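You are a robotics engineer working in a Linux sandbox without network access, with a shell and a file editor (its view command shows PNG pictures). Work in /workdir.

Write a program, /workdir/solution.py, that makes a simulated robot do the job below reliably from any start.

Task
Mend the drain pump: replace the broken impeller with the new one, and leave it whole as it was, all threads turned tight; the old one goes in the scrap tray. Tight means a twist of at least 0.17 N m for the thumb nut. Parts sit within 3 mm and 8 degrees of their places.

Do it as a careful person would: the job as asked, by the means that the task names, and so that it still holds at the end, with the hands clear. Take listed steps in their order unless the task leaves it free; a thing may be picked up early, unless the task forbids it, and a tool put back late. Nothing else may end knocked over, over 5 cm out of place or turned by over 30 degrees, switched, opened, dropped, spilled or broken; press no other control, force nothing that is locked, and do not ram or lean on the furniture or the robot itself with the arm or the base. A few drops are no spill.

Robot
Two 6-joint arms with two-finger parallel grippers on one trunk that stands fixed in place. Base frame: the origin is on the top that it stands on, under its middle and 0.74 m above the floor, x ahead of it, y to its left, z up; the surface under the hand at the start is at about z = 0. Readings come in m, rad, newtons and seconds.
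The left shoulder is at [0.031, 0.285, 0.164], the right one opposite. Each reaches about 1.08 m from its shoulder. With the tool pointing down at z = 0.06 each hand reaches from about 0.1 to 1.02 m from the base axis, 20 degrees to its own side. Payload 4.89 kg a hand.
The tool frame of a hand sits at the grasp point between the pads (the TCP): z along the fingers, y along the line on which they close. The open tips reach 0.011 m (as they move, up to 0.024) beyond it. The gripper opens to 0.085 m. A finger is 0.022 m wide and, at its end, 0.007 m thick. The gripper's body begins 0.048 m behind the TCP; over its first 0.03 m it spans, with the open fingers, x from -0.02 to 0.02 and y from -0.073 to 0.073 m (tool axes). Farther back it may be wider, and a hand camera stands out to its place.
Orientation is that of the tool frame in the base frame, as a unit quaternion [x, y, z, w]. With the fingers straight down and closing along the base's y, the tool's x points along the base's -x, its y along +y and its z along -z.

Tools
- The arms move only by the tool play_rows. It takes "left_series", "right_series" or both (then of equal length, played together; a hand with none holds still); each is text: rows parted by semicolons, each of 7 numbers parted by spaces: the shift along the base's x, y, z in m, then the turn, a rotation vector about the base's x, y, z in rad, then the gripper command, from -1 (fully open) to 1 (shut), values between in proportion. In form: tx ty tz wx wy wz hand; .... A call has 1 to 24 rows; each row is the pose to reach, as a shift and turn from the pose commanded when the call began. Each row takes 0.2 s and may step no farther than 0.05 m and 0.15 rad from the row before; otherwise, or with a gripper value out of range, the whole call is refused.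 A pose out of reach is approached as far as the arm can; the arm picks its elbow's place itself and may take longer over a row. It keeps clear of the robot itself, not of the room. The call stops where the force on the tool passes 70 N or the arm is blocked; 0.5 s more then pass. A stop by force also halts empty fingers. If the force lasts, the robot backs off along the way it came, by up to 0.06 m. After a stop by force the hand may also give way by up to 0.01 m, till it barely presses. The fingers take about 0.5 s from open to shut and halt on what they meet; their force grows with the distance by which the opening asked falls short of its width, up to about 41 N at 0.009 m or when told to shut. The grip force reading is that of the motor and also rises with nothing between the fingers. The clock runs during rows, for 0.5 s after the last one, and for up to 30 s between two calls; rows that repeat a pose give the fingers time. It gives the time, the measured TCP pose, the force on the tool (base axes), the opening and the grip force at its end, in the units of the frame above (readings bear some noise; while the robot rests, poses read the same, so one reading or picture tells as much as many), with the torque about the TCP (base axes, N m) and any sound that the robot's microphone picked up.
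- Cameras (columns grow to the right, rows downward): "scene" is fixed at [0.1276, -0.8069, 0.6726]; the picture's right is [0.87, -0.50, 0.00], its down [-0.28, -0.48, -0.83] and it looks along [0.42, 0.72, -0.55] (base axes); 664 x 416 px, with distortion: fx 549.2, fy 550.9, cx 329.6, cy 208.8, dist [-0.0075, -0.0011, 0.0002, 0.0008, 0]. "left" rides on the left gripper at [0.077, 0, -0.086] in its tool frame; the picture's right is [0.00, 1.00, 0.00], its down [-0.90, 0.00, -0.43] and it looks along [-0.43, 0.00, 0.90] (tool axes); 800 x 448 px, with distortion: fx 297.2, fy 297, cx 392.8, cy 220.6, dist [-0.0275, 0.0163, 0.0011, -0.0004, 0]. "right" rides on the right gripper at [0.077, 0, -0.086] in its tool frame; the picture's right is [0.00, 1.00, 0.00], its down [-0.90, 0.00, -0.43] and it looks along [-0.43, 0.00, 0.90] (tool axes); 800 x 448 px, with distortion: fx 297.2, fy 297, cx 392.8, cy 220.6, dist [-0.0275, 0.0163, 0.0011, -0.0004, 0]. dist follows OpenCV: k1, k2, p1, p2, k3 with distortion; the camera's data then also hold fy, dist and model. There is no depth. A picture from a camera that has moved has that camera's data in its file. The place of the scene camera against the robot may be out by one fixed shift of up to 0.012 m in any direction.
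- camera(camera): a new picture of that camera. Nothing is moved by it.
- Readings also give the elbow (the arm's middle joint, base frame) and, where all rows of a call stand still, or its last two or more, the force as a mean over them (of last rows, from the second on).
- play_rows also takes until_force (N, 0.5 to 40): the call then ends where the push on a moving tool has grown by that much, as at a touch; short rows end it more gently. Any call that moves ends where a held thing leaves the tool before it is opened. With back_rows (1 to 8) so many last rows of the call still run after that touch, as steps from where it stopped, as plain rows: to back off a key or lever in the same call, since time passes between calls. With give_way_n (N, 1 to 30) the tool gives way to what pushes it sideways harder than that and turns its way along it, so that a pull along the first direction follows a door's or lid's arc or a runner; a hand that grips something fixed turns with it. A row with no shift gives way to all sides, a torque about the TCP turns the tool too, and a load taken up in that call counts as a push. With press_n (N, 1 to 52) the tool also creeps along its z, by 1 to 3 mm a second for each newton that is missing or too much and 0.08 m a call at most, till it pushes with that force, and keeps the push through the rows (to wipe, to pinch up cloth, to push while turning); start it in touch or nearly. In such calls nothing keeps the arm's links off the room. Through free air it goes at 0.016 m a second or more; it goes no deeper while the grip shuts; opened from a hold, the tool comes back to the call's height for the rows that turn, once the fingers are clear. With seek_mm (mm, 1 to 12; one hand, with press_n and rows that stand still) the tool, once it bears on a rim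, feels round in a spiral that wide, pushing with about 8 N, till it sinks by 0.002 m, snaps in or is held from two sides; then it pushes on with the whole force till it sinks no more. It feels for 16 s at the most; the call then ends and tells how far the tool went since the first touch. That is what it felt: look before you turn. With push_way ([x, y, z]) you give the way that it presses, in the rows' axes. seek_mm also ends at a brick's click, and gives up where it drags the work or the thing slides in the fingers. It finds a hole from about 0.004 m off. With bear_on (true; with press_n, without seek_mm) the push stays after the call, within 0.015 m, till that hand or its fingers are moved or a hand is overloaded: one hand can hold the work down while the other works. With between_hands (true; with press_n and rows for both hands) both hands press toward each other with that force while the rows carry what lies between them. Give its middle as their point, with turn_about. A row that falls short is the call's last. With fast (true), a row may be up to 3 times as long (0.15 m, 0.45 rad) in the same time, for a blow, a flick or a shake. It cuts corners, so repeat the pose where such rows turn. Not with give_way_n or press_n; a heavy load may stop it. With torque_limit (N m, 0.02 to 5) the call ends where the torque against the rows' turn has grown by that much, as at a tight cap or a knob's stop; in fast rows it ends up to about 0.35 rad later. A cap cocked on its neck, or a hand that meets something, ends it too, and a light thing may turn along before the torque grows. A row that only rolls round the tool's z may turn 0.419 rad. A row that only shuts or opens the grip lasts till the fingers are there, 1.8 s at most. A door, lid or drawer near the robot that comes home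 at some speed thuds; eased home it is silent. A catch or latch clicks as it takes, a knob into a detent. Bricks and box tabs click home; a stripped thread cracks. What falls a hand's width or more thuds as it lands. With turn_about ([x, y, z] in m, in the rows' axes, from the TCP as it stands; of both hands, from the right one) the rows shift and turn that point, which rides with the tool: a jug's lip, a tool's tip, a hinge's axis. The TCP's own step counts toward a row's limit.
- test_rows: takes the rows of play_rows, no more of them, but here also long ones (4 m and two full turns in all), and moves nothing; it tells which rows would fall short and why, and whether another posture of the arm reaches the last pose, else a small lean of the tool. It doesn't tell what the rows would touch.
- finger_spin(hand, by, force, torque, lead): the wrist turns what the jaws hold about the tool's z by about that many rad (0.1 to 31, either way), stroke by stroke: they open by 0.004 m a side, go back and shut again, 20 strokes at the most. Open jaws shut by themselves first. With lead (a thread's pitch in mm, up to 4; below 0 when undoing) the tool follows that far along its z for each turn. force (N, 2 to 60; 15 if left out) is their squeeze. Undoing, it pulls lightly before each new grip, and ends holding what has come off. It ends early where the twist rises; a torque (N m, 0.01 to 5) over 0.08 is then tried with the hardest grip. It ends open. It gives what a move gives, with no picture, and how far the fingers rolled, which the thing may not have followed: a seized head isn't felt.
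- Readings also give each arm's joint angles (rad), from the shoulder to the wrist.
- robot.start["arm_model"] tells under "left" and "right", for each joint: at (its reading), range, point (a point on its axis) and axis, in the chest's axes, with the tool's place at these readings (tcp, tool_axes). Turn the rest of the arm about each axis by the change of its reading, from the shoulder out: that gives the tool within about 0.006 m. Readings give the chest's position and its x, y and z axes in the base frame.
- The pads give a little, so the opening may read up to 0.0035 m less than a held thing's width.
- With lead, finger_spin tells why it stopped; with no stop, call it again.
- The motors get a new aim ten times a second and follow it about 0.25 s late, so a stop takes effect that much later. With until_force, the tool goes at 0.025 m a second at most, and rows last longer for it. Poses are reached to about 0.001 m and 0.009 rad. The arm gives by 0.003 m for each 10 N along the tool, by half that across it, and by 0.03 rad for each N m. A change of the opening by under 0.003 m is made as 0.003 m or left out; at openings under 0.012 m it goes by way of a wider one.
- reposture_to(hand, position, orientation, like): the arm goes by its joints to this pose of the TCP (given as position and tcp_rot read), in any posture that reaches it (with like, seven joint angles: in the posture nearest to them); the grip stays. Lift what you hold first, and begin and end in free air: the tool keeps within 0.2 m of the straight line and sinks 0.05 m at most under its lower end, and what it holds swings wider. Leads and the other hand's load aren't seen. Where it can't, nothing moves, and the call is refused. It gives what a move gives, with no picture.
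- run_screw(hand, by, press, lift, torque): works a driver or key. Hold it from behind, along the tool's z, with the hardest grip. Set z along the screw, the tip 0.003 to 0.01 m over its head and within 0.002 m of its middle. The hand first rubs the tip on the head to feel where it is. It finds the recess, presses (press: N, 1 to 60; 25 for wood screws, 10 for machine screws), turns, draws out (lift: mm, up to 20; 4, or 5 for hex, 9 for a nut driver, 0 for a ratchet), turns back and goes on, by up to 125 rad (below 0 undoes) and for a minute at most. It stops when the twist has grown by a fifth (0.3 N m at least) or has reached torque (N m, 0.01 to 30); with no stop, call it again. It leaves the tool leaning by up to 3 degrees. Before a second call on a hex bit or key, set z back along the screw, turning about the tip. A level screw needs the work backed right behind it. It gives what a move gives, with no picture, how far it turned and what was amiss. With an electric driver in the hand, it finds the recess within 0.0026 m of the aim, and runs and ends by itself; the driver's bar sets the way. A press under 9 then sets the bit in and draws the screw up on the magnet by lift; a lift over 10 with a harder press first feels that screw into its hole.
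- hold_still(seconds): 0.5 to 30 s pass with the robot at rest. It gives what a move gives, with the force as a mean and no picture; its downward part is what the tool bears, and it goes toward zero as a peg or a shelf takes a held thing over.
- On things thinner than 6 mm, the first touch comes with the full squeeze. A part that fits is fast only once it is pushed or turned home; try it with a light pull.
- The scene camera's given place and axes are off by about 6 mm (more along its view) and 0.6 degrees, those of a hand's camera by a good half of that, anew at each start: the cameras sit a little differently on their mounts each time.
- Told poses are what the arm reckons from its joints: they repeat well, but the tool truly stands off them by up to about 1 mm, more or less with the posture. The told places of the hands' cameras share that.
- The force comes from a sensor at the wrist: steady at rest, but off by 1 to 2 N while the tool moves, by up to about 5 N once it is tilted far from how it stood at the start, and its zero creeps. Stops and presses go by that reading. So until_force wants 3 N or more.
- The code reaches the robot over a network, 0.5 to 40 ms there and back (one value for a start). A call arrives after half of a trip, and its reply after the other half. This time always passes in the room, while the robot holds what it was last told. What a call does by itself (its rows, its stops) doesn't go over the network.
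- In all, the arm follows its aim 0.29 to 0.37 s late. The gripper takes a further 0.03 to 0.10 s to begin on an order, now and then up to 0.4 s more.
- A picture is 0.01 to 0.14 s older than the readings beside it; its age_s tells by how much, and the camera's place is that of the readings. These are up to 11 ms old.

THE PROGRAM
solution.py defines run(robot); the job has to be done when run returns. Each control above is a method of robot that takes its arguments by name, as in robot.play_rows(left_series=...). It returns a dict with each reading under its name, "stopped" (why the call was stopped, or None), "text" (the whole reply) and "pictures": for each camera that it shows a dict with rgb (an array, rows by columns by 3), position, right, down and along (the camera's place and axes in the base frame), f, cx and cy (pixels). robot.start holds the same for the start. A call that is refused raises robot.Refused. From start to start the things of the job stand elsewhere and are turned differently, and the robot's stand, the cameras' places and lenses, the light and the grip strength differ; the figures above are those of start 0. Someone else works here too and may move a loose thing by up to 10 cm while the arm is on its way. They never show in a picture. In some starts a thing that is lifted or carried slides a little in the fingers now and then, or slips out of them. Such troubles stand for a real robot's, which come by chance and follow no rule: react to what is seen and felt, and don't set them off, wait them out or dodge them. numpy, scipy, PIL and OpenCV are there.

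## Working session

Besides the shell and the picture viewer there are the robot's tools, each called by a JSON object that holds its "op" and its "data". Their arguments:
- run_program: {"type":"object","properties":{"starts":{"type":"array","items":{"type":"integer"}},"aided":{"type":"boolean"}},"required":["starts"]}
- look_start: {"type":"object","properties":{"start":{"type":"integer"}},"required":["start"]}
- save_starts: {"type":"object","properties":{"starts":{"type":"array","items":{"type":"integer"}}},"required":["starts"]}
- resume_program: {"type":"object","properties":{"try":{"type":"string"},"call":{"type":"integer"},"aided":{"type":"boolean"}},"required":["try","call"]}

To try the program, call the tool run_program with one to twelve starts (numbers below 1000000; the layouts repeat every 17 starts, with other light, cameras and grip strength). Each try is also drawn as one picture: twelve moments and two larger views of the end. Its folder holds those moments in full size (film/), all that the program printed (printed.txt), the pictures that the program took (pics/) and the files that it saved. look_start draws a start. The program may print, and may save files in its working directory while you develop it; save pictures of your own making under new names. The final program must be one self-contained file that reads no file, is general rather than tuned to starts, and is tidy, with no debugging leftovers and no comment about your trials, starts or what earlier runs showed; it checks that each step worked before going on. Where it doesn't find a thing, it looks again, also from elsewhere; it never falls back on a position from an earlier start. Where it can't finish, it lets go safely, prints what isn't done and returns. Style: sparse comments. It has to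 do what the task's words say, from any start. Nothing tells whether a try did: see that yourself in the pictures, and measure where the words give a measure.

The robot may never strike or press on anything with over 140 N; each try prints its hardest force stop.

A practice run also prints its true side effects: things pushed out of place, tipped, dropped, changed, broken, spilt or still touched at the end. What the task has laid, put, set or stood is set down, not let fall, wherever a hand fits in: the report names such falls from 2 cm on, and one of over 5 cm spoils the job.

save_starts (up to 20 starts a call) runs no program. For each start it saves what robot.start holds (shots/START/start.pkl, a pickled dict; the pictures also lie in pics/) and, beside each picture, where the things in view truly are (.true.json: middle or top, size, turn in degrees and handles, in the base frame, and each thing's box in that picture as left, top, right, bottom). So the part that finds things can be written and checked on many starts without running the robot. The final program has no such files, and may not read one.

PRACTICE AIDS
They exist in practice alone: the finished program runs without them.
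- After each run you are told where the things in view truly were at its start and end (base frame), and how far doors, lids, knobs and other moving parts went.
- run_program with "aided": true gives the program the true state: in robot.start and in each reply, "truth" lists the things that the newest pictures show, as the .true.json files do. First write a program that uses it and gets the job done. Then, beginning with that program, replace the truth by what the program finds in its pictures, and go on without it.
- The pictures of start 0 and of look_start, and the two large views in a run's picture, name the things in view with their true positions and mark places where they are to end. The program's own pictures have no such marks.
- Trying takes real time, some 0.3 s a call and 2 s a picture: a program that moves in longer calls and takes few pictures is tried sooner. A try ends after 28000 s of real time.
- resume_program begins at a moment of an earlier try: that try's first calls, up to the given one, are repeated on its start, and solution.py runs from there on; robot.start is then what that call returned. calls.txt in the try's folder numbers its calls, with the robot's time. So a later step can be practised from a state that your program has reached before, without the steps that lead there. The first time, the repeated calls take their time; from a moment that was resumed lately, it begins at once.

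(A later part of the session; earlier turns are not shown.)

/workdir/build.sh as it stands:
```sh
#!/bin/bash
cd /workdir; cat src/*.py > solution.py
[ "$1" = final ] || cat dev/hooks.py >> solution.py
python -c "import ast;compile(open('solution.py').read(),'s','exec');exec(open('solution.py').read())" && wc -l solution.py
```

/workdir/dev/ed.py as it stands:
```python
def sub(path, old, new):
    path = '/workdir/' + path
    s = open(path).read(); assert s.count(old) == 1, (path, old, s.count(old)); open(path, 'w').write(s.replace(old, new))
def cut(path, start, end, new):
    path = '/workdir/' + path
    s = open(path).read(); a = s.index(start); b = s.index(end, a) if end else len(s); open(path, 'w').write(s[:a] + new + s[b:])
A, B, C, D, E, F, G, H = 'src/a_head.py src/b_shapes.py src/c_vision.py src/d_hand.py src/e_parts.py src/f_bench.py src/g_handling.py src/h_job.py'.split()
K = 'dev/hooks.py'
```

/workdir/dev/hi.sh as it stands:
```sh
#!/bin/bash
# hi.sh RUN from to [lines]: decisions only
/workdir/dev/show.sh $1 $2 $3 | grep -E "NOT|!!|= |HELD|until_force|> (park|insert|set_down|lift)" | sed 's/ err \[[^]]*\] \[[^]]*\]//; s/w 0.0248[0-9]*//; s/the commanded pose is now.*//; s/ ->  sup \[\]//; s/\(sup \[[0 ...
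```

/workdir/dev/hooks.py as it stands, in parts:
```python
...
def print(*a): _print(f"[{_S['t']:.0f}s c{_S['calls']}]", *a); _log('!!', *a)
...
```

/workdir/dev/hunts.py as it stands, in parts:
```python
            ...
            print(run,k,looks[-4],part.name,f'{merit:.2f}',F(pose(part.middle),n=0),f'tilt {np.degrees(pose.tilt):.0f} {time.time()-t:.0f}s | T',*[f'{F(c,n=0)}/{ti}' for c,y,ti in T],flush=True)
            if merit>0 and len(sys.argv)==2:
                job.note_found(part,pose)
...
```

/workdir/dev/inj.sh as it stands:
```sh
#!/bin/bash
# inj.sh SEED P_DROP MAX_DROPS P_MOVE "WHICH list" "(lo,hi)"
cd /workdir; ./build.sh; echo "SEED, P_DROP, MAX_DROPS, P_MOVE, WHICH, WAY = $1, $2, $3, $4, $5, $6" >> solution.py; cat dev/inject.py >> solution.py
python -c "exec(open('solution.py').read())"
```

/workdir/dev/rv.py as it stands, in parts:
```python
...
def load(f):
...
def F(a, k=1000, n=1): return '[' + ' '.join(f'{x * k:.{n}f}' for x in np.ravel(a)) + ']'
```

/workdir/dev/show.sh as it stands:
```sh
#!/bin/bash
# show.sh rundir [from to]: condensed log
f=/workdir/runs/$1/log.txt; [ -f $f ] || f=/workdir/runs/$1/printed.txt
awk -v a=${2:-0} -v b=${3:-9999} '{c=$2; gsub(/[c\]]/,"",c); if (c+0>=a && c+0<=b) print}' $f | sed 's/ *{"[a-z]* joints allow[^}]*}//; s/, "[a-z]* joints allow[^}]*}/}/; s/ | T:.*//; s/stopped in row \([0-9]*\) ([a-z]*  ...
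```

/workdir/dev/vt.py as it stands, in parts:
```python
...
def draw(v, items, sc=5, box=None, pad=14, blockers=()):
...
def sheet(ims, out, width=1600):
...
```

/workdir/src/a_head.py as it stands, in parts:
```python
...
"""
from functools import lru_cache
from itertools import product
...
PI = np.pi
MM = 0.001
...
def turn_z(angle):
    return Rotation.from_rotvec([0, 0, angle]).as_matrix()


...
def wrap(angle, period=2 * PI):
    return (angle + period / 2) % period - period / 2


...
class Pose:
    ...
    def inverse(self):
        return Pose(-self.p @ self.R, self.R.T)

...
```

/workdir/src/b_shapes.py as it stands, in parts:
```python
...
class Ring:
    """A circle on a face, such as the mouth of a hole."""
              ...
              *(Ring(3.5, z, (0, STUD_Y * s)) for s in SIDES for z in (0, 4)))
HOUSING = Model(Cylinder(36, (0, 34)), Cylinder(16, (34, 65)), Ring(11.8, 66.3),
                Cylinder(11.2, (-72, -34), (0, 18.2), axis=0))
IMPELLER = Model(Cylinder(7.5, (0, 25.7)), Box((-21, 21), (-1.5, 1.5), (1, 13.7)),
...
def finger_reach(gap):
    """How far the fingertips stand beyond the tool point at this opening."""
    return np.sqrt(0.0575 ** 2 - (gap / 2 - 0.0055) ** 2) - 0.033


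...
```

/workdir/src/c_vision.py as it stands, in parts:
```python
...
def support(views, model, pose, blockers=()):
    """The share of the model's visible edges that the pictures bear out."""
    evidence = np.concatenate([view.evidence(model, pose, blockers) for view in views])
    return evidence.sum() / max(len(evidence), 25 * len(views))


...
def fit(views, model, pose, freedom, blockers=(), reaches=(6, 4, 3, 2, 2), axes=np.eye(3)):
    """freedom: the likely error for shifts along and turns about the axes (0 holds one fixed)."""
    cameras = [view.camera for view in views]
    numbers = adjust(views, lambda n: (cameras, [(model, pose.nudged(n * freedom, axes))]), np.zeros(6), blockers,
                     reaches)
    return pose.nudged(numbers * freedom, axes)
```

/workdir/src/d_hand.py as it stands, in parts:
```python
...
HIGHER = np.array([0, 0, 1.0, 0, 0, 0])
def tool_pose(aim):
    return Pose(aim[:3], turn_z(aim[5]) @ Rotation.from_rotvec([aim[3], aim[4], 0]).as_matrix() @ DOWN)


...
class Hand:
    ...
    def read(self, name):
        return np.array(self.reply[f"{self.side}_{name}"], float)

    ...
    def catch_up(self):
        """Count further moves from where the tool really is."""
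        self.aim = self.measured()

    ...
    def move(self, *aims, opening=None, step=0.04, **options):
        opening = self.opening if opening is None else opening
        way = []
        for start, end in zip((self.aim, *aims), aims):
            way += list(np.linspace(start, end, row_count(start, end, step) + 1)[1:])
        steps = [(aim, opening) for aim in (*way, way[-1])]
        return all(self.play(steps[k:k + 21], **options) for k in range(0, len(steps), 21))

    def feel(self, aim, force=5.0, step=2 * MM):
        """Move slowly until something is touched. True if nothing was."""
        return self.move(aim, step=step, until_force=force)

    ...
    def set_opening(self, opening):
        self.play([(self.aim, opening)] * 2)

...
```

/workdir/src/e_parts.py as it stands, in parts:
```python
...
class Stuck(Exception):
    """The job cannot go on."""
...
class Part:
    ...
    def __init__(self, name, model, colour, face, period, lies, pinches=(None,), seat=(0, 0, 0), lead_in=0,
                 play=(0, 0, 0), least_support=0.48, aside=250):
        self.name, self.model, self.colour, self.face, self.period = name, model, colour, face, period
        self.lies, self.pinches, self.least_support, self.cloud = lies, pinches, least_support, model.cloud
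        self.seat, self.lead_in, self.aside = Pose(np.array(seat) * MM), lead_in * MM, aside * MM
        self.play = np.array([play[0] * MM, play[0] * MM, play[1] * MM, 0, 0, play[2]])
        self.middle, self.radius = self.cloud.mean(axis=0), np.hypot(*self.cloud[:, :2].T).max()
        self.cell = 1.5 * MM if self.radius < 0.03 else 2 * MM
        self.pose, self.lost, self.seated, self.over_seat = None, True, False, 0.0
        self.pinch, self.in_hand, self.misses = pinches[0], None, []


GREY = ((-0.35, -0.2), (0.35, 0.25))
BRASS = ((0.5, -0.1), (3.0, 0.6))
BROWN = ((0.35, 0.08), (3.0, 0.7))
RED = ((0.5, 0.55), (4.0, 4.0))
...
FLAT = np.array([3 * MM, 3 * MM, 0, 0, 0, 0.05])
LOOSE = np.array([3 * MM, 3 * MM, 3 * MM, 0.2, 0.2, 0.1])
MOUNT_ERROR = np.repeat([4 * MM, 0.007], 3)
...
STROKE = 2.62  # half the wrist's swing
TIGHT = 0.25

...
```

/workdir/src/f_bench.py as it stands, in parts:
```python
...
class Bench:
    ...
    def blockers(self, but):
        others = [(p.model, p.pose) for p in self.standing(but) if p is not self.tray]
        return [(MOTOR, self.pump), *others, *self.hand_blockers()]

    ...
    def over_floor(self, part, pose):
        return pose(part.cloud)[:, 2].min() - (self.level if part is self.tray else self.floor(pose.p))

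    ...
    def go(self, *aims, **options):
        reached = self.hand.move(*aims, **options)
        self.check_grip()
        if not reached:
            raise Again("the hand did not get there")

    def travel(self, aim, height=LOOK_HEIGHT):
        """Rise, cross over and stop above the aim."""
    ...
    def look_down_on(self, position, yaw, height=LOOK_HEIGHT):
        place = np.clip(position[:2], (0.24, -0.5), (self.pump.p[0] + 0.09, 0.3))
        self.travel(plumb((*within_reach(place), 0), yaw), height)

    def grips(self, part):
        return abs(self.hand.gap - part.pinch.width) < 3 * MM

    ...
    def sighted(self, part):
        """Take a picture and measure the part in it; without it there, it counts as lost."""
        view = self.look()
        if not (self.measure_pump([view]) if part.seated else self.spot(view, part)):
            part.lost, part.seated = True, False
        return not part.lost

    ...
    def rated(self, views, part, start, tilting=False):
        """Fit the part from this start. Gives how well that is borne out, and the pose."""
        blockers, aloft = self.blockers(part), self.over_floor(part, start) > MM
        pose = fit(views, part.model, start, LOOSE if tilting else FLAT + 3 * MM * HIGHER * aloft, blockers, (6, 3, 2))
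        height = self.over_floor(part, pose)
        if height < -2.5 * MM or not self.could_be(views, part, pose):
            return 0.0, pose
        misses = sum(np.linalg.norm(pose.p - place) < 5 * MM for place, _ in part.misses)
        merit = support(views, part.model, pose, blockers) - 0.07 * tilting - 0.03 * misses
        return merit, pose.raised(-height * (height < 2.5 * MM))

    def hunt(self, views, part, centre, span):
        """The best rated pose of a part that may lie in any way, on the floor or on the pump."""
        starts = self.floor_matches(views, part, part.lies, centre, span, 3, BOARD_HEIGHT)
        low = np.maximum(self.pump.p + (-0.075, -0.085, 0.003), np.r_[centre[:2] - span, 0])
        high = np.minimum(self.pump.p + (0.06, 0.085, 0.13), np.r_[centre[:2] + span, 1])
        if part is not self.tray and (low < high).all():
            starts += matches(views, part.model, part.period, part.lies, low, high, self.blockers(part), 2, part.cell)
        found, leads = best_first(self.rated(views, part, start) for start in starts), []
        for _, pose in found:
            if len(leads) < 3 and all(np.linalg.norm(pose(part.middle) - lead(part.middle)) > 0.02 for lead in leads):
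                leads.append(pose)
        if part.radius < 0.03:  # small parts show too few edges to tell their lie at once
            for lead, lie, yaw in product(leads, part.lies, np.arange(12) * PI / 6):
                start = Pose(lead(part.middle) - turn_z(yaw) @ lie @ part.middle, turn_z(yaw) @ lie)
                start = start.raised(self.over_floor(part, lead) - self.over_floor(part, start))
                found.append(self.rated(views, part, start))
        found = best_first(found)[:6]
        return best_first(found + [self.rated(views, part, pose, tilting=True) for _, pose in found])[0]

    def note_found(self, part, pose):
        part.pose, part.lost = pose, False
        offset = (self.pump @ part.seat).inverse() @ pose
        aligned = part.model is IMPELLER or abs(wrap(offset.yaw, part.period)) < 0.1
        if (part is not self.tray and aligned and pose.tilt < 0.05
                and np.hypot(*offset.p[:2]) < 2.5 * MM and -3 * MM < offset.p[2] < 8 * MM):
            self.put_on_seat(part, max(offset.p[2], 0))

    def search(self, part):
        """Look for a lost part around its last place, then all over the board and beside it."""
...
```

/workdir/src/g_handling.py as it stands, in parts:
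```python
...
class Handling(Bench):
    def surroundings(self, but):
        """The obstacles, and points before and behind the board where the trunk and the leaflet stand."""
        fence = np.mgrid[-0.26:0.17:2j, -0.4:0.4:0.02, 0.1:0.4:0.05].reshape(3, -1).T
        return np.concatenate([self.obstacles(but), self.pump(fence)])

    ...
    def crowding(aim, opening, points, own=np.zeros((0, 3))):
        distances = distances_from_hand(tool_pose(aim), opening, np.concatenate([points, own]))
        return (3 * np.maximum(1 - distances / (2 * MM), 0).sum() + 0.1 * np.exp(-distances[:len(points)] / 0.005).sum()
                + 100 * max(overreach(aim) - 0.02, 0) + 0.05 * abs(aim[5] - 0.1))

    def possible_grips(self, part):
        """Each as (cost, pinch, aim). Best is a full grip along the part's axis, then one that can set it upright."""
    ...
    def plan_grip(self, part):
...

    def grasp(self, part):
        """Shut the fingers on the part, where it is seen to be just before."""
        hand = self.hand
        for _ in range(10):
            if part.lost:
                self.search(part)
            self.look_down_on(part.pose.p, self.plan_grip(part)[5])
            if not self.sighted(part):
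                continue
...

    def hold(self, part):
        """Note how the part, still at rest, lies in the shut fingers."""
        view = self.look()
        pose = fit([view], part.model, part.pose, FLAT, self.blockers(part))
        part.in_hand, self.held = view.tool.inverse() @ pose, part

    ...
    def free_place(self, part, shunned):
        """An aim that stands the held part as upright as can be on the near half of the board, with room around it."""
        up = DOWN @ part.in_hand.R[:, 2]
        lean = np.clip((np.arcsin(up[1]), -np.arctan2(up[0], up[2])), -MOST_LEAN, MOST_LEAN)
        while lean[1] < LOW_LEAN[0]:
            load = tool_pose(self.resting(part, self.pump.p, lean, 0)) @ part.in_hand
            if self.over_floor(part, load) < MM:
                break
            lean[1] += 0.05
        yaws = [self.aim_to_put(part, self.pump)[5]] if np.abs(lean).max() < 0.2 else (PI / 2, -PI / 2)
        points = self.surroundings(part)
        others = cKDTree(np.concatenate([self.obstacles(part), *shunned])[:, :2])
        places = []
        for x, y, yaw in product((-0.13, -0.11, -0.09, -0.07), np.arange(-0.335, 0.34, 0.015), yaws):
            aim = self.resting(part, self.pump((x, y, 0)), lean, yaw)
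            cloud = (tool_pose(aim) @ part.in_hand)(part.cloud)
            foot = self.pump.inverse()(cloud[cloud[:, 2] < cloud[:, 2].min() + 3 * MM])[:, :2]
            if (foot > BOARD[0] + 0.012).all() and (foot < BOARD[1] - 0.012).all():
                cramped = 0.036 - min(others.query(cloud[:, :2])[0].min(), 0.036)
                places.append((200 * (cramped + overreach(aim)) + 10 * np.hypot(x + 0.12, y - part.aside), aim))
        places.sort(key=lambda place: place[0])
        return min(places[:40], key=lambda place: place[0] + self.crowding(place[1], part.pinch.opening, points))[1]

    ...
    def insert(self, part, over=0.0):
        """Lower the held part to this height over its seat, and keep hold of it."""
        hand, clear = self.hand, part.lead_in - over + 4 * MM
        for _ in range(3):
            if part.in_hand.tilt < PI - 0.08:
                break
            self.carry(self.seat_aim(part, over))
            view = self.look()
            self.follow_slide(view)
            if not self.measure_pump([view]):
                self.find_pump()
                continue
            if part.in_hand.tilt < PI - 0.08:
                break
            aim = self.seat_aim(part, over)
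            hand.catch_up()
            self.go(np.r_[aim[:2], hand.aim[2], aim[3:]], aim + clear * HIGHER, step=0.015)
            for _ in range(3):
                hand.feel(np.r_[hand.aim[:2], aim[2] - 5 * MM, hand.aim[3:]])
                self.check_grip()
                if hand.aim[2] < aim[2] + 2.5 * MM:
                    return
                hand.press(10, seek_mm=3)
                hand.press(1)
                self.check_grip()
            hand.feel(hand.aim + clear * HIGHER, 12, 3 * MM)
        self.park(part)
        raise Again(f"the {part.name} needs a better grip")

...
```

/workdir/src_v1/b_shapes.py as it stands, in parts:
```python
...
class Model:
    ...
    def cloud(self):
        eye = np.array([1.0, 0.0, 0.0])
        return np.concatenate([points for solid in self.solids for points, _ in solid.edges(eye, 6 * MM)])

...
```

```bash
cd /workdir && cat > /tmp/e1.py <<'E'
exec(open('/workdir/dev/ed.py').read())
sub(F, '''        blockers, aloft = self.blockers(part), self.over_floor(part, start) > MM
        pose = fit(views, part.model, start, LOOSE if tilting else FLAT + 3 * MM * HIGHER * aloft, blockers, (6, 3, 2))
''', '''        blockers, aloft = self.blockers(part), self.over_floor(part, start) > MM
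        pose = fit(views, part.model, start, LOOSE * (1, 1, aloft or tilting, tilting, tilting, 1), blockers)
''')
sub(E, 'LOOSE = np.array([3 * MM, 3 * MM, 3 * MM, 0.2, 0.2, 0.1])', 'LOOSE = np.array([4 * MM, 4 * MM, 3 * MM, 0.2, 0.2, 0.3])')
sub(F, 'len(leads) < 3 and', 'len(leads) < 2 and')
sub(F, 'product(leads, part.lies, np.arange(12) * PI / 6)', 'product(leads, part.lies, np.arange(16) * PI / 8)')
E
python /tmp/e1.py; ./build.sh; sed -i 's/if merit>0 and len(sys.argv)==2:/if merit>0.45:/' dev/hunts.py
(python dev/hunts.py 025_start12:3,4 025_start15:2 025_start14:1,3,4 > /tmp/a.txt &  python dev/hunts.py 025_start0:2,3 025_start5:1 > /tmp/b.txt; wait); cat /tmp/a.txt /tmp/b.txt; dev/hi.sh 025_start14 301 455 80 | grep -E "plan_grip|hold|HELD|!!|until_force|slide" | cut -c1-140 | head -60
```

```text
1563 solution.py
025_start12 3 62 right thumb nut 0.77 [277 -117 23] tilt 90 20s | T [277 -115 22]/90 [264 -31 17]/0
   grip [273.1 -115.5 39.0] [0 -0 -17] 0.024800000000000003 False
025_start12 4 68 right thumb nut 0.73 [277 -116 23] tilt 90 19s | T [277 -115 22]/90 [264 -31 17]/0
   grip [273.6 -114.6 39.0] [0 0 -16] 0.024800000000000003 False
025_start15 2 22 left thumb nut 0.72 [270 -8 18] tilt 180 18s | T [269 -8 17]/180 [264 -105 17]/0
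   grip [270.2 2.2 34.4] [-0 50 89] 0.024800000000000003 False
025_start14 1 55 left thumb nut 0.82 [285 13 18] tilt 180 19s | T [393 -125 117]/0 [285 13 17]/180
   grip [283.8 20.1 36.7] [0 -40 -83] 0.024800000000000003 False
025_start14 3 69 left thumb nut 0.78 [263 -35 22] tilt 90 18s | T [262 -36 22]/90 [393 -125 117]/0
   grip [262.8 -33.1 37.6] [0 20 88] 0.024800000000000003 False
025_start14 4 77 left thumb nut 0.79 [266 -49 20] tilt 48 18s | T [266 -50 19]/45 [393 -125 117]/0
   grip [271.2 -61.8 42.2] [24 -42 65] 0.024800000000000003 False
025_start0 2 46 housing 0.61 [287 -175 37] tilt 123 42s | T [287 -169 32]/124
   grip [253.2 -166.0 45.0] [-24 -15 -27] 0.032 False
025_start0 3 52 housing 0.60 [287 -175 37] tilt 122 41s | T [287 -169 32]/124
   grip [253.1 -166.1 45.1] [-24 -15 -27] 0.032 False
025_start5 1 23 housing 0.54 [233 -195 38] tilt 122 38s | T [232 -191 30]/123
   grip [265.2 -194.1 40.8] [5 32 22] 0.032 False
[c301] !! Trying again: the left thumb nut slipped from the fingers.
[c310] = plan_grip left thumb nut [288.6 23.1 35.2] [-0.0 50.0 67.6] in part [-5.2 9.0 -9.4] 
[c313] = plan_grip left thumb nut [283.9 11.9 37.2] [0.0 0.0 0.0] in part [0.0 0.0 27.5] 
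[c325] = plan_grip left thumb nut [288.6 23.1 35.2] [0.0 50.0 67.6] in part [-5.2 9.0 -9.4] 
[c328] = plan_grip left thumb nut [288.4 23.1 35.2] [0.0 50.0 67.6] in part [-5.2 9.0 -9.4] 
[c333] ~r n=6 {'until_force': 6} to [288.5 23.9 35.2] [0.0 50.0 67.6] F[-3.3 -0.2 0.1] Mz 0.32 gap 33.9 
[c335] = hold left thumb nut in hand [-0.7 0.9 14.8] [-66.4 115.2 -31.0]
[c336] ~r n=3 {'until_force': 6.5} to [288.5 23.9 39.2] [0.0 50.0 67.6] F[-3.5 -0.4 -0.2] Mz 0.33 gap 24.3 
[c340] HELD thumb nut [-6.9 -0.8 20.7] tilt 94 yaw 2.0
[c340] = follow_slide left thumb nut -> sup [0.26, 0.71, 0.63] in hand [-0.7 -0.7 14.7] [-66.4 115.2 -31.0]
[c342] ~r n=9 {'until_force': 5.0} to [264.8 -19.3 44.2] [-0.2 -35.5 -90.0] F[-1.2 -1.1 -0.4] Mz 0.06 gap 24.3 
[c343] ~r n=8 {'until_force': 5.0} to [264.8 -19.3 30.2] [-0.2 -35.5 -90.0] F[-1.5 -0.3 0.4] Mz 0.1 gap 24.3 NOT r7 force
[c345] !! Trying again: the left thumb nut needs a better grip.
[c354] = plan_grip left thumb nut [262.8 -33.1 37.6] [0.0 20.0 88.0] in part [-15.5 -0.0 5.4] 
[c357] = plan_grip left thumb nut [262.5 -31.4 37.6] [0.0 10.0 88.6] in part [-15.5 -0.0 3.7] 
[c362] ~r n=7 {'until_force': 6} to [262.6 -31.0 37.6] [0.0 10.0 89.0] F[-0.5 -0.3 0.0] Mz 0.01 gap 34.4 
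[c364] = hold left thumb nut in hand [-6.5 0.7 14.9] [-137.9 0.6 115.6]
[c365] ~r n=3 {'until_force': 6.5} to [262.6 -31.0 41.6] [0.0 10.0 89.0] F[-0.4 -0.2 -1.1] Mz -0.01 gap 24.3 
[c368] HELD thumb nut [1.6 0.1 16.6] tilt 45 yaw -6.0
[c368] = follow_slide left thumb nut -> sup [0.69, 0.85, 0.87] in hand [-6.5 0.9 14.4] [-137.9 0.6 115.6]
[c370] ~r n=9 {'until_force': 5.0} to [264.8 -35.2 40.9] [-0.3 55.6 90.0] F[-3.1 -1.4 -1.1] Mz 0.36 gap 24.3 
[c371] ~r n=8 {'until_force': 5.0} to [264.8 -35.2 26.9] [-0.3 55.6 90.0] F[-2.5 -0.2 0.8] Mz 0.31 gap 24.3 NOT r7 force
[c373] !! Trying again: the left thumb nut needs a better grip.
[c383] = plan_grip left thumb nut [264.3 -44.1 37.5] [0.0 11.9 100.7] in part [-16.5 0.0 15.3] 
[c386] = plan_grip left thumb nut [264.5 -44.1 37.5] [0.0 11.9 100.3] in part [-16.5 -0.0 15.3] 
[c391] ~r n=8 {'until_force': 6} to [264.3 -43.6 37.5] [0.0 11.9 99.4] F[-0.9 -0.3 -0.1] Mz 0.01 gap 33.9 
[c393] = hold left thumb nut in hand [-4.9 0.5 22.0] [89.3 0.7 -155.2]
[c394] ~r n=3 {'until_force': 6.5} to [264.3 -43.6 41.5] [0.0 11.9 99.4] F[-0.4 -0.7 -0.8] Mz -0.02 gap 24.8 
[c397] HELD thumb nut [2.6 0.0 19.0] tilt 3 yaw -20.0
[c397] = follow_slide left thumb nut -> sup [0.65, 0.72, 0.77] in hand [-4.9 0.6 22.4] [89.3 0.7 -155.2]
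[c399] ~r n=9 {'until_force': 5.0} to [264.9 -27.7 41.0] [0.9 55.6 90.0] F[-3.0 -1.1 -1.2] Mz 0.33 gap 24.8 
[c400] ~r n=8 {'until_force': 5.0} to [264.9 -27.7 27.0] [0.9 55.6 90.0] F[-2.7 -1.1 0.1] Mz 0.31 gap 24.8 NOT r7 force
[c402] !! Trying again: the left thumb nut needs a better grip.
[c402] !! INJECT belief left thumb nut [307.6 -121.7 9.7]
[c402] = plan_grip left thumb nut [307.6 -121.7 37.2] [0.0 0.0 36.0] in part [0.0 0.0 27.5] 
[c405] = plan_grip left thumb nut [263.2 -44.3 37.2] [0.0 0.0 0.0] in part [0.0 0.0 27.5] 
[c410] ~r n=5 {'until_force': 6} to [264.0 -43.9 37.2] [0.0 0.0 -0.0] F[0.2 -0.5 0.0] Mz 0.01 gap 34.4 
[c412] = hold left thumb nut in hand [0.6 0.0 27.5] [0.2 0.1 -0.5]
[c413] ~r n=3 {'until_force': 6.5} to [264.0 -43.9 41.2] [0.0 0.0 -0.0] F[0.1 -0.3 -0.9] Mz -0.01 gap 24.3 
[c414] !! INJECT drop left thumb nut [-56.0 42.5 134.8]
[c416] !! Trying again: the left thumb nut slipped from the fingers.
[c425] = plan_grip left thumb nut [333.7 -20.2 40.6] [0.0 30.0 127.6] in part [-4.1 7.1 25.3] 
[c428] = plan_grip left thumb nut [333.6 -20.6 40.6] [0.0 30.0 127.6] in part [-4.1 7.1 25.3] 
[c433] ~r n=7 {'until_force': 6} to [333.2 -19.6 40.6] [0.0 30.0 127.6] F[-0.8 -0.7 -0.6] Mz 0.05 gap 33.9 
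[c435] = hold left thumb nut in hand [-5.7 0.6 26.0] [-31.3 -17.9 117.0]
```

```bash
cd /workdir && cat > /tmp/t1.py <<'E'
exec(open('/workdir/dev/rv.py').read())
import time
for run,n,name in (('025_start14',73,'left thumb nut'),('025_start0',49,'housing'),('025_start5',26,'housing')):
    R=f'/workdir/runs/{run}/'
    job,v=load(R+f'v{n:03d}.pkl'); part=[p for p in job.parts if p.name==name][0]
    if name=='housing':
        views=[load(R+f'v{k:03d}.pkl')[1] for k in range(n-3,n+1)]
        c=np.array((.287,-.17,0) if run=='025_start0' else (.233,-.19,0))
        job.note_found(part,job.hunt(views,part,c,0.03)[1])
    print(run,F(part.pose.p),F(part.pose.R[:,2],1,2),F(part.pose.R[:,0],1,2))
    pts,own=job.surroundings(part),part.pose(part.cloud); t=time.time()
    L=[(c+job.crowding(a,p.opening,pts,own),c,job.crowding(a,p.opening,pts),p.width,a) for c,p,a in job.possible_grips(part)]
    print(len(L),time.time()-t)
    for l in sorted(L,key=lambda l:l[0])[:6]+sorted(L,key=lambda l:l[1])[:4]+sorted([l for l in L if l[3]>.05],key=lambda l:l[0])[:3]: print('  ',F(l[:3],1,1),l[3],F(l[4][:3]),F(l[4][3:],57.3,0),'ang',round(np.degrees(np.arccos(-tool_pose(l[4]).R[:,2]@part.pose.R[:,2]))))
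E
python /tmp/t1.py
```

```text
025_start14 [263.0 -27.8 22.1] [-0.03 -1.00 0.00] [-0.00 -0.00 -1.00]
78 0.17232966423034668
   [12.0 11.6 0.4] 0.024800000000000003 [262.8 -33.1 37.6] [0 20 88] ang 110
   [12.2 11.8 0.4] 0.024800000000000003 [263.0 -27.0 36.8] [0 10 88] ang 100
   [12.4 10.9 1.4] 0.024800000000000003 [262.9 -31.5 37.6] [0 10 88] ang 100
   [13.0 12.6 0.3] 0.024800000000000003 [262.9 -31.5 41.9] [0 20 88] ang 110
   [13.2 12.8 0.4] 0.024800000000000003 [263.0 -26.2 41.3] [0 10 88] ang 100
   [13.2 11.9 1.3] 0.024800000000000003 [262.9 -30.7 42.1] [0 10 88] ang 100
   [45.7 3.5 42.2] 0.024800000000000003 [262.3 -48.5 36.2] [0 50 -92] ang 40
   [22.1 3.6 18.5] 0.024800000000000003 [262.0 -54.9 35.7] [0 50 -92] ang 40
   [86.0 3.7 82.3] 0.024800000000000003 [262.4 -45.9 37.6] [0 -40 88] ang 50
   [60.7 3.8 56.9] 0.024800000000000003 [262.1 -52.3 38.3] [0 -40 88] ang 50
025_start0 [304.5 -190.0 57.2] [-0.82 0.21 -0.54] [-0.46 -0.79 0.40]
881 1.5258965492248535
   [14.9 14.3 0.5] 0.032 [253.2 -166.0 45.0] [-24 -15 -27] ang 110
   [15.1 15.1 0.0] 0.07200000000000001 [287.3 -188.2 55.8] [14 -4 -6] ang 120
   [15.1 15.1 0.0] 0.07200000000000001 [287.6 -186.0 56.1] [1 -3 -13] ang 120
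   [15.4 15.3 0.1] 0.07200000000000001 [279.8 -177.8 52.7] [-24 -15 -27] ang 110
   [16.0 16.0 0.0] 0.07200000000000001 [291.8 -188.6 56.1] [14 -4 -6] ang 120
   [16.0 16.0 0.0] 0.07200000000000001 [292.0 -187.1 56.3] [1 -3 -13] ang 120
   [60.5 6.8 53.7] 0.032 [252.8 -180.7 38.3] [15 -43 -11] ang 80
   [61.6 6.8 54.8] 0.032 [253.4 -177.4 38.8] [2 -43 -14] ang 80
   [60.5 6.8 53.7] 0.032 [254.4 -174.2 38.5] [-12 -43 -17] ang 80
   [59.4 7.2 52.2] 0.07200000000000001 [280.6 -184.2 52.3] [2 -53 -14] ang 70
   [15.1 15.1 0.0] 0.07200000000000001 [287.3 -188.2 55.8] [14 -4 -6] ang 120
   [15.1 15.1 0.0] 0.07200000000000001 [287.6 -186.0 56.1] [1 -3 -13] ang 120
   [15.4 15.3 0.1] 0.07200000000000001 [279.8 -177.8 52.7] [-24 -15 -27] ang 110
025_start5 [217.9 -213.2 57.4] [0.78 0.34 -0.53] [0.56 -0.75 0.35]
805 1.3918919563293457
   [10.6 10.5 0.0] 0.032 [265.2 -194.1 40.8] [5 32 22] ang 90
   [10.6 10.5 0.1] 0.032 [263.8 -191.0 40.7] [-9 32 26] ang 90
   [11.5 11.4 0.1] 0.032 [268.7 -192.6 38.4] [5 32 22] ang 90
   [11.6 11.5 0.0] 0.032 [269.1 -193.2 47.1] [5 32 22] ang 90
   [11.6 11.5 0.1] 0.032 [266.9 -188.3 47.0] [-9 32 26] ang 90
   [11.6 11.4 0.2] 0.032 [267.3 -189.5 38.3] [-9 32 26] ang 90
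   [231.4 7.4 224.0] 0.032 [266.9 -189.8 37.7] [-9 52 25] ang 70
   [201.6 7.4 194.2] 0.032 [268.2 -192.7 37.8] [5 52 23] ang 70
   [179.7 8.3 171.5] 0.032 [262.4 -187.7 40.3] [-24 52 26] ang 70
   [163.4 8.3 155.1] 0.032 [264.2 -190.7 41.2] [-9 52 25] ang 70
   [11.9 11.8 0.0] 0.07200000000000001 [240.7 -199.4 50.3] [-23 42 29] ang 80
   [11.9 10.9 0.8] 0.07200000000000001 [238.8 -202.5 53.9] [-9 42 25] ang 80
   [12.0 11.8 0.1] 0.07200000000000001 [235.6 -203.7 56.9] [-9 42 25] ang 80
```

```bash
cd /workdir && cat > /tmp/t1.py <<'E'
exec(open('/workdir/dev/rv.py').read())
ims=[]
for run,n,name in (('025_start0',49,'housing'),('025_start5',26,'housing')):
    R=f'/workdir/runs/{run}/'
    job,v=load(R+f'v{n:03d}.pkl'); part=job.housing
    views=[load(R+f'v{k:03d}.pkl')[1] for k in range(n-3,n+1)]
    c=np.array((.287,-.17,0) if run=='025_start0' else (.233,-.19,0))
    m,p=job.hunt(views,part,c,0.03); bl=job.blockers(part)
    p2=fit(views,HOUSING,p,LOOSE,bl)
    print(m,F(p.p),F(p2.p),np.degrees([p.tilt,p2.tilt]),[round(support([v],HOUSING,p,bl),2) for v in views],[round(support([v],HOUSING,p2,bl),2) for v in views])
    ims+=[draw(v,[(HOUSING,p2)],sc=3,blockers=bl) for v in views]
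sheet(ims,'/tmp/m.png',1700)
E
python /tmp/t1.py
```

```text
0.6069255734018693 [304.5 -190.0 57.2] [304.5 -190.0 56.3] [122.55131592 122.54651709] [np.float64(0.55), np.float64(0.68), np.float64(0.68), np.float64(0.66)] [np.float64(0.59), np.float64(0.68), np.float64(0.7), np.float64(0.72)]
0.5363913259939056 [217.9 -213.2 57.4] [217.6 -213.3 56.5] [122.04001036 122.90656663] [np.float64(0.51), np.float64(0.5), np.float64(0.58), np.float64(0.55)] [np.float64(0.62), np.float64(0.51), np.float64(0.63), np.float64(0.67)]
```

View /tmp/m.png

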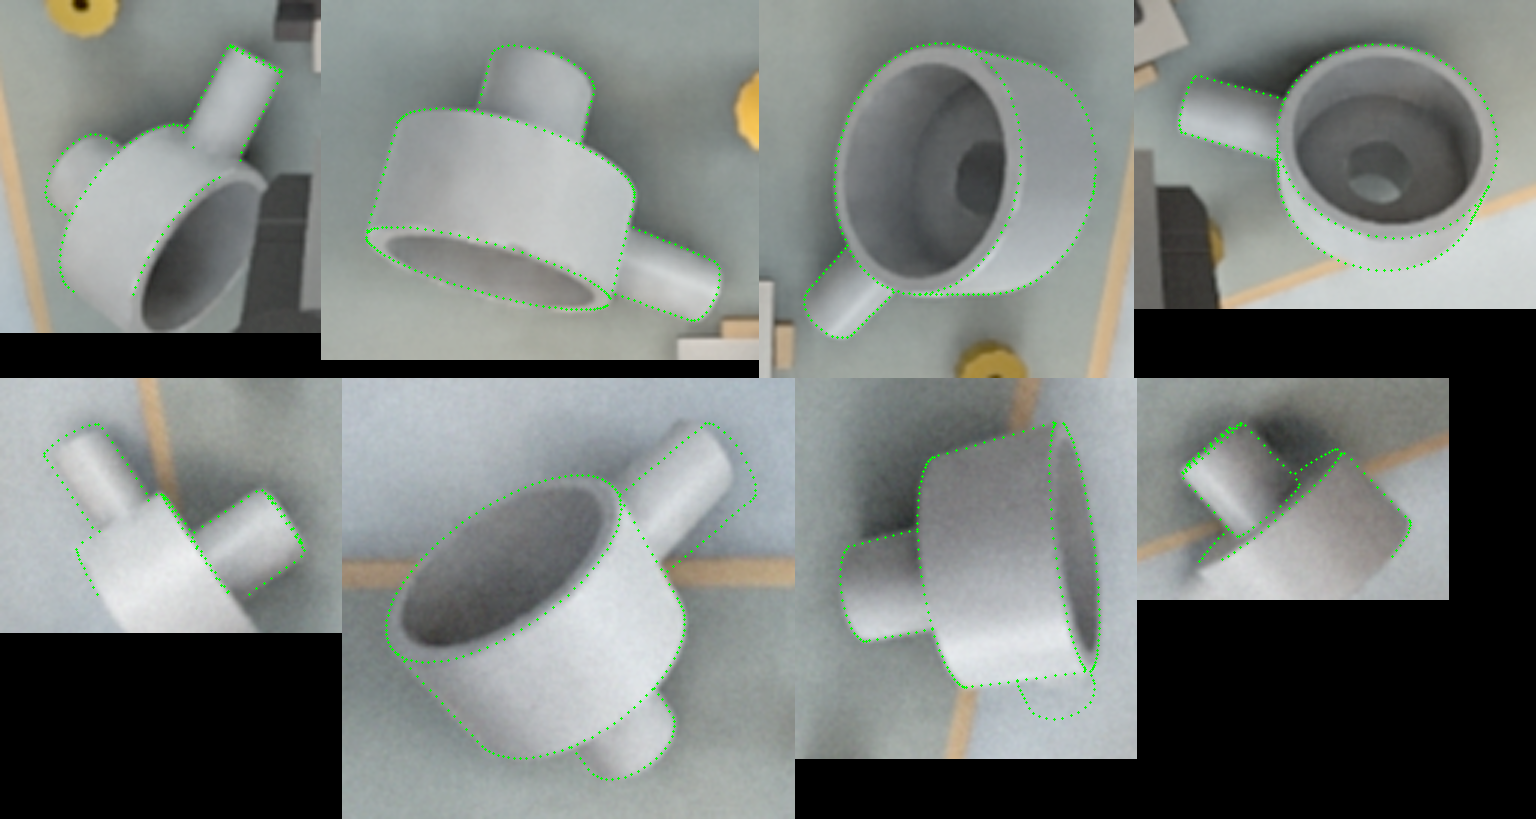

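```bash
cd /workdir && cat > /tmp/e1.py <<'E'
exec(open('/workdir/dev/ed.py').read())
sub(B, 'Ring(11.8, 66.3),\n', 'Ring(11.8, 66.3), Ring(30.8, 0),\n')
cut(G, '    def grasp(self, part):', '    def hold(self', '''    def close_on(self, part, aim):
        """Come in by the aim, look once more and shut the fingers. True if they grip the part."""
        hand, before = self.hand, part.pose
        tool, opening = tool_pose(aim), part.pinch.opening
        back = np.r_[-tool.R[:, 2], 0, 0, 0]
        clear = finger_reach(opening) - tool.inverse()(before(part.cloud))[:, 2].min()
        self.travel(aim + (clear + 0.012) * back)
        self.go(aim + (clear + 0.012) * back, opening=opening)
        if not self.sighted(part):
            return False
        shift, turn = part.pose.p - before.p, wrap(Pose(R=part.pose.R @ before.R.T).yaw, part.period)
        if np.linalg.norm(shift) > 8 * MM or abs(turn) > 0.2 or abs(part.pose.tilt - before.tilt) > 0.1:
            return False
        aim = np.r_[part.pose.p + turn_z(turn) @ (aim[:3] - before.p), aim[3:5], aim[5] + turn]
        hand.catch_up()
        hand.move(aim + (clear + 0.004) * back)
        if hand.feel(aim, 6, 4 * MM) or (hand.aim - aim) @ back < 1.5 * MM:
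            hand.set_opening(0)
            if self.grips(part):
                return True
            hand.set_opening(opening)
        hand.move(aim + (clear + 0.012) * back, step=0.01)
        part.lost, part.seated = True, False
        return False

    def grasp(self, part):
        """Shut the fingers on the part, where it is seen to be just before."""
        for _ in range(10):
            if part.lost:
                self.search(part)
            aim, place = self.plan_grip(part), part.pose.p
            with suppress(Again):
                self.look_down_on(place, aim[5])
                if self.sighted(part):
                    aim, place = self.plan_grip(part), part.pose.p
                    if self.close_on(part, aim):
                        return
            part.misses.append((place, aim))
        raise Stuck(f"the {part.name} could not be gripped")

''')
sub(A, 'from functools', 'from contextlib import suppress\nfrom functools')
sub(G, '''        for _ in range(3):
            if part.in_hand.tilt < PI - 0.08:
                break
''', '''        for _ in range(3):
            if not part.squarely_held:
                break
''')
sub(G, '''            if part.in_hand.tilt < PI - 0.08:
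                break
''', '''            if not part.squarely_held:
                break
''')
sub(E, '''        self.pinch, self.in_hand, self.misses = pinches[0], None, []
''', '''        self.pinch, self.in_hand, self.misses = pinches[0], None, []

    @property
    def squarely_held(self):
        return self.pinch is self.pinches[0] and self.in_hand.tilt > PI - 0.08
''')
sub(G, '''                cramped = 0.036 - min(others.query(cloud[:, :2])[0].min(), 0.036)
''', '''                cramped = max(room - others.query(cloud[:, :2])[0].min(), 0)
''')
sub(G, '''        places = []
        for x, y, yaw in product(''', '''        places, room = [], 0.036 if part.squarely_held else 0.08
        for x, y, yaw in product(''')
sub(E, 'TIGHT = 0.25', 'TIGHT = 0.27')
E
python /tmp/e1.py; dev/inj.sh 1 0.3 3 0.3 "['nut','impeller','housing','plate']" "(0.0,0.25)"
```

```text
1575 solution.py
```

{"op": "run_program", "data": {"starts": [0,5,12,15], "aided": true}}

```text
start 0: the program ran to its end; ended at 992 s after 548 calls; force stops 0; side effects: none; picture: runs/026_start0/film.png
truly, at the start (base frame, m): pump housing middle [0.376, -0.07, 0.104], turned -90.0 degrees; clamp plate middle [0.394, -0.07, 0.111], turned -90.0 degrees; new impeller middle [0.389, 0.116, 0.022], turned -21.0 degrees; thumb nut middle [0.394, -0.014, 0.117], turned -90.0 degrees; thumb nut middle [0.394, -0.126, 0.117], turned -90.0 degrees; scrap tray top [0.434, -0.29, 0.013], turned -90.0 degrees; pump leaflet middle [0.631, -0.095, 0.133], turned -89.0 degrees; pump motor middle [0.391, -0.07, 0.066], turned -90.0 degrees; pump board middle [0.364, -0.07, 0.009], turned -90.0 degrees; scrap tray middle [0.434, -0.29, 0.022], turned -90.0 degrees
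truly, at the end (base frame, m): pump housing middle [0.376, -0.069, 0.104], turned -91.0 degrees; clamp plate middle [0.393, -0.069, 0.111], turned -91.0 degrees; new impeller middle [0.394, -0.069, 0.086], turned 179.0 degrees; thumb nut middle [0.395, -0.013, 0.117], turned 120.0 degrees; thumb nut middle [0.393, -0.125, 0.117], turned 94.0 degrees; broken impeller middle [0.432, -0.29, 0.026], turned 180.0 degrees; scrap tray top [0.435, -0.29, 0.013], turned -90.0 degrees; pump motor middle [0.391, -0.069, 0.066], turned -91.0 degrees; pump board middle [0.364, -0.069, 0.009], turned -90.0 degrees; pump leaflet middle [0.631, -0.095, 0.133], turned -89.0 degrees; scrap tray middle [0.435, -0.29, 0.022], turned -90.0 degrees
[210s c86] INJECT drop left thumb nut [-130.0 40.0 40.0]
[213s c88] Trying again: the left thumb nut slipped from the fingers.
[425s c222] INJECT belief housing [323.8 -306.6 8.5]
[440s c233] INJECT drop housing [-43.0 -62.1 123.5]
[444s c235] Trying again: the housing slipped from the fingers.
[538s c272] Trying again: the housing needs a better grip.
[612s c302] INJECT belief clamp plate [274.0 1.2 8.5]
[990s c547] The pump is mended.

start 5: the program ran to its end; ended at 1355 s after 629 calls; force stops 0; side effects: none; picture: runs/026_start5/film.png
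truly, at the start (base frame, m): pump housing middle [0.376, -0.07, 0.104], turned -90.0 degrees; clamp plate middle [0.394, -0.07, 0.111], turned -90.0 degrees; new impeller middle [0.346, 0.043, 0.022], turned -144.0 degrees; thumb nut middle [0.394, -0.014, 0.117], turned -90.0 degrees; thumb nut middle [0.394, -0.126, 0.117], turned -90.0 degrees; scrap tray top [0.434, -0.29, 0.013], turned -90.0 degrees; pump leaflet middle [0.634, -0.084, 0.133], turned -90.0 degrees; pump motor middle [0.391, -0.07, 0.066], turned -90.0 degrees; scrap tray middle [0.434, -0.29, 0.022], turned -90.0 degrees; pump board middle [0.364, -0.07, 0.009], turned -90.0 degrees
truly, at the end (base frame, m): pump housing middle [0.377, -0.07, 0.104], turned -90.0 degrees; clamp plate middle [0.394, -0.071, 0.111], turned -90.0 degrees; new impeller middle [0.395, -0.07, 0.086], turned -90.0 degrees; thumb nut middle [0.395, -0.014, 0.117], turned 85.0 degrees; thumb nut middle [0.395, -0.126, 0.117], turned 56.0 degrees; broken impeller middle [0.435, -0.29, 0.026], turned 179.0 degrees; scrap tray top [0.435, -0.29, 0.013], turned -90.0 degrees; pump motor middle [0.392, -0.07, 0.066], turned -90.0 degrees; pump board middle [0.365, -0.07, 0.009], turned -90.0 degrees; pump leaflet middle [0.634, -0.084, 0.133], turned -90.0 degrees; scrap tray middle [0.435, -0.29, 0.022], turned -90.0 degrees
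[268s c122] INJECT drop housing [-33.4 -46.7 123.7]
[271s c124] Trying again: the housing slipped from the fingers.
[740s c260] Trying again: the housing does not stand upright yet.
[874s c336] INJECT belief new impeller [267.8 0.1 8.8]
[980s c409] INJECT drop right thumb nut [-93.8 -40.7 98.3]
[984s c411] Trying again: the right thumb nut slipped from the fingers.
[1353s c628] The pump is mended.

start 12: the program ran to its end; ended at 2114 s after 776 calls; force stops 0; side effects: drain pump nut1 on the floor; picture: runs/026_start12/film.png
truly, at the start (base frame, m): pump housing middle [0.376, -0.07, 0.104], turned -90.0 degrees; clamp plate middle [0.394, -0.07, 0.111], turned -90.0 degrees; new impeller middle [0.415, 0.182, 0.022], turned -103.0 degrees; thumb nut middle [0.394, -0.014, 0.117], turned -90.0 degrees; thumb nut middle [0.394, -0.126, 0.117], turned -90.0 degrees; scrap tray top [0.438, -0.208, 0.013], turned -168.0 degrees; pump leaflet middle [0.632, -0.047, 0.133], turned -90.0 degrees; pump motor middle [0.391, -0.07, 0.066], turned -90.0 degrees; scrap tray middle [0.438, -0.208, 0.022], turned -168.0 degrees; pump board middle [0.364, -0.07, 0.009], turned -90.0 degrees
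truly, at the end (base frame, m): pump housing middle [0.375, -0.07, 0.104], turned -90.0 degrees; clamp plate middle [0.394, -0.071, 0.112], turned -90.0 degrees; new impeller middle [0.394, -0.07, 0.086], turned 90.0 degrees; thumb nut middle [0.263, -0.032, 0.017], turned 174.0 degrees; broken impeller middle [0.439, -0.209, 0.026], turned -91.0 degrees; scrap tray top [0.438, -0.208, 0.013], turned -168.0 degrees; pump leaflet middle [0.632, -0.047, 0.133], turned -90.0 degrees
[346s c183] INJECT drop new impeller [14.9 160.2 38.0]
[350s c185] Trying again: the new impeller slipped from the fingers.
[405s c206] INJECT drop new impeller [14.6 158.9 24.1]
[408s c208] Trying again: the new impeller slipped from the fingers.
[550s c294] INJECT drop right thumb nut [-0.0 -56.0 134.2]
[555s c296] Trying again: the right thumb nut slipped from the fingers.
[2099s c774] Stopped: the right thumb nut was not found. Not done: screw on the thumb nuts; tighten the thumb nuts; check the whole pump.

start 15: the program ran to its end; ended at 962 s after 511 calls; force stops 0; side effects: none; picture: runs/026_start15/film.png
truly, at the start (base frame, m): pump housing middle [0.376, -0.07, 0.104], turned -90.0 degrees; clamp plate middle [0.394, -0.07, 0.111], turned -90.0 degrees; new impeller middle [0.381, 0.109, 0.022], turned 104.0 degrees; thumb nut middle [0.394, -0.014, 0.117], turned -90.0 degrees; thumb nut middle [0.394, -0.126, 0.117], turned -90.0 degrees; scrap tray top [0.388, -0.218, 0.013], turned -100.0 degrees; pump leaflet middle [0.632, -0.07, 0.133], turned -90.0 degrees; pump motor middle [0.391, -0.07, 0.066], turned -90.0 degrees; pump board middle [0.364, -0.07, 0.009], turned -90.0 degrees
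truly, at the end (base frame, m): pump housing middle [0.377, -0.068, 0.104], turned -90.0 degrees; clamp plate middle [0.394, -0.069, 0.111], turned -90.0 degrees; new impeller middle [0.395, -0.069, 0.086], turned -180.0 degrees; thumb nut middle [0.395, -0.013, 0.117], turned 175.0 degrees; thumb nut middle [0.395, -0.125, 0.117], turned 113.0 degrees; broken impeller middle [0.386, -0.216, 0.026], turned -150.0 degrees; scrap tray top [0.389, -0.217, 0.013], turned -100.0 degrees; pump motor middle [0.392, -0.069, 0.066], turned -90.0 degrees; pump board middle [0.365, -0.069, 0.009], turned -90.0 degrees; pump leaflet middle [0.632, -0.07, 0.133], turned -90.0 degrees; scrap tray middle [0.389, -0.217, 0.022], turned -100.0 degrees
[211s c85] INJECT drop left thumb nut [-111.3 42.3 96.8]
[215s c87] Trying again: the left thumb nut slipped from the fingers.
[263s c108] INJECT drop left thumb nut [-123.2 40.1 38.0]
[267s c110] Trying again: the left thumb nut slipped from the fingers.
[457s c233] INJECT drop new impeller [-8.0 115.1 70.9]
[462s c235] Trying again: the new impeller slipped from the fingers.
[960s c510] The pump is mended.
```

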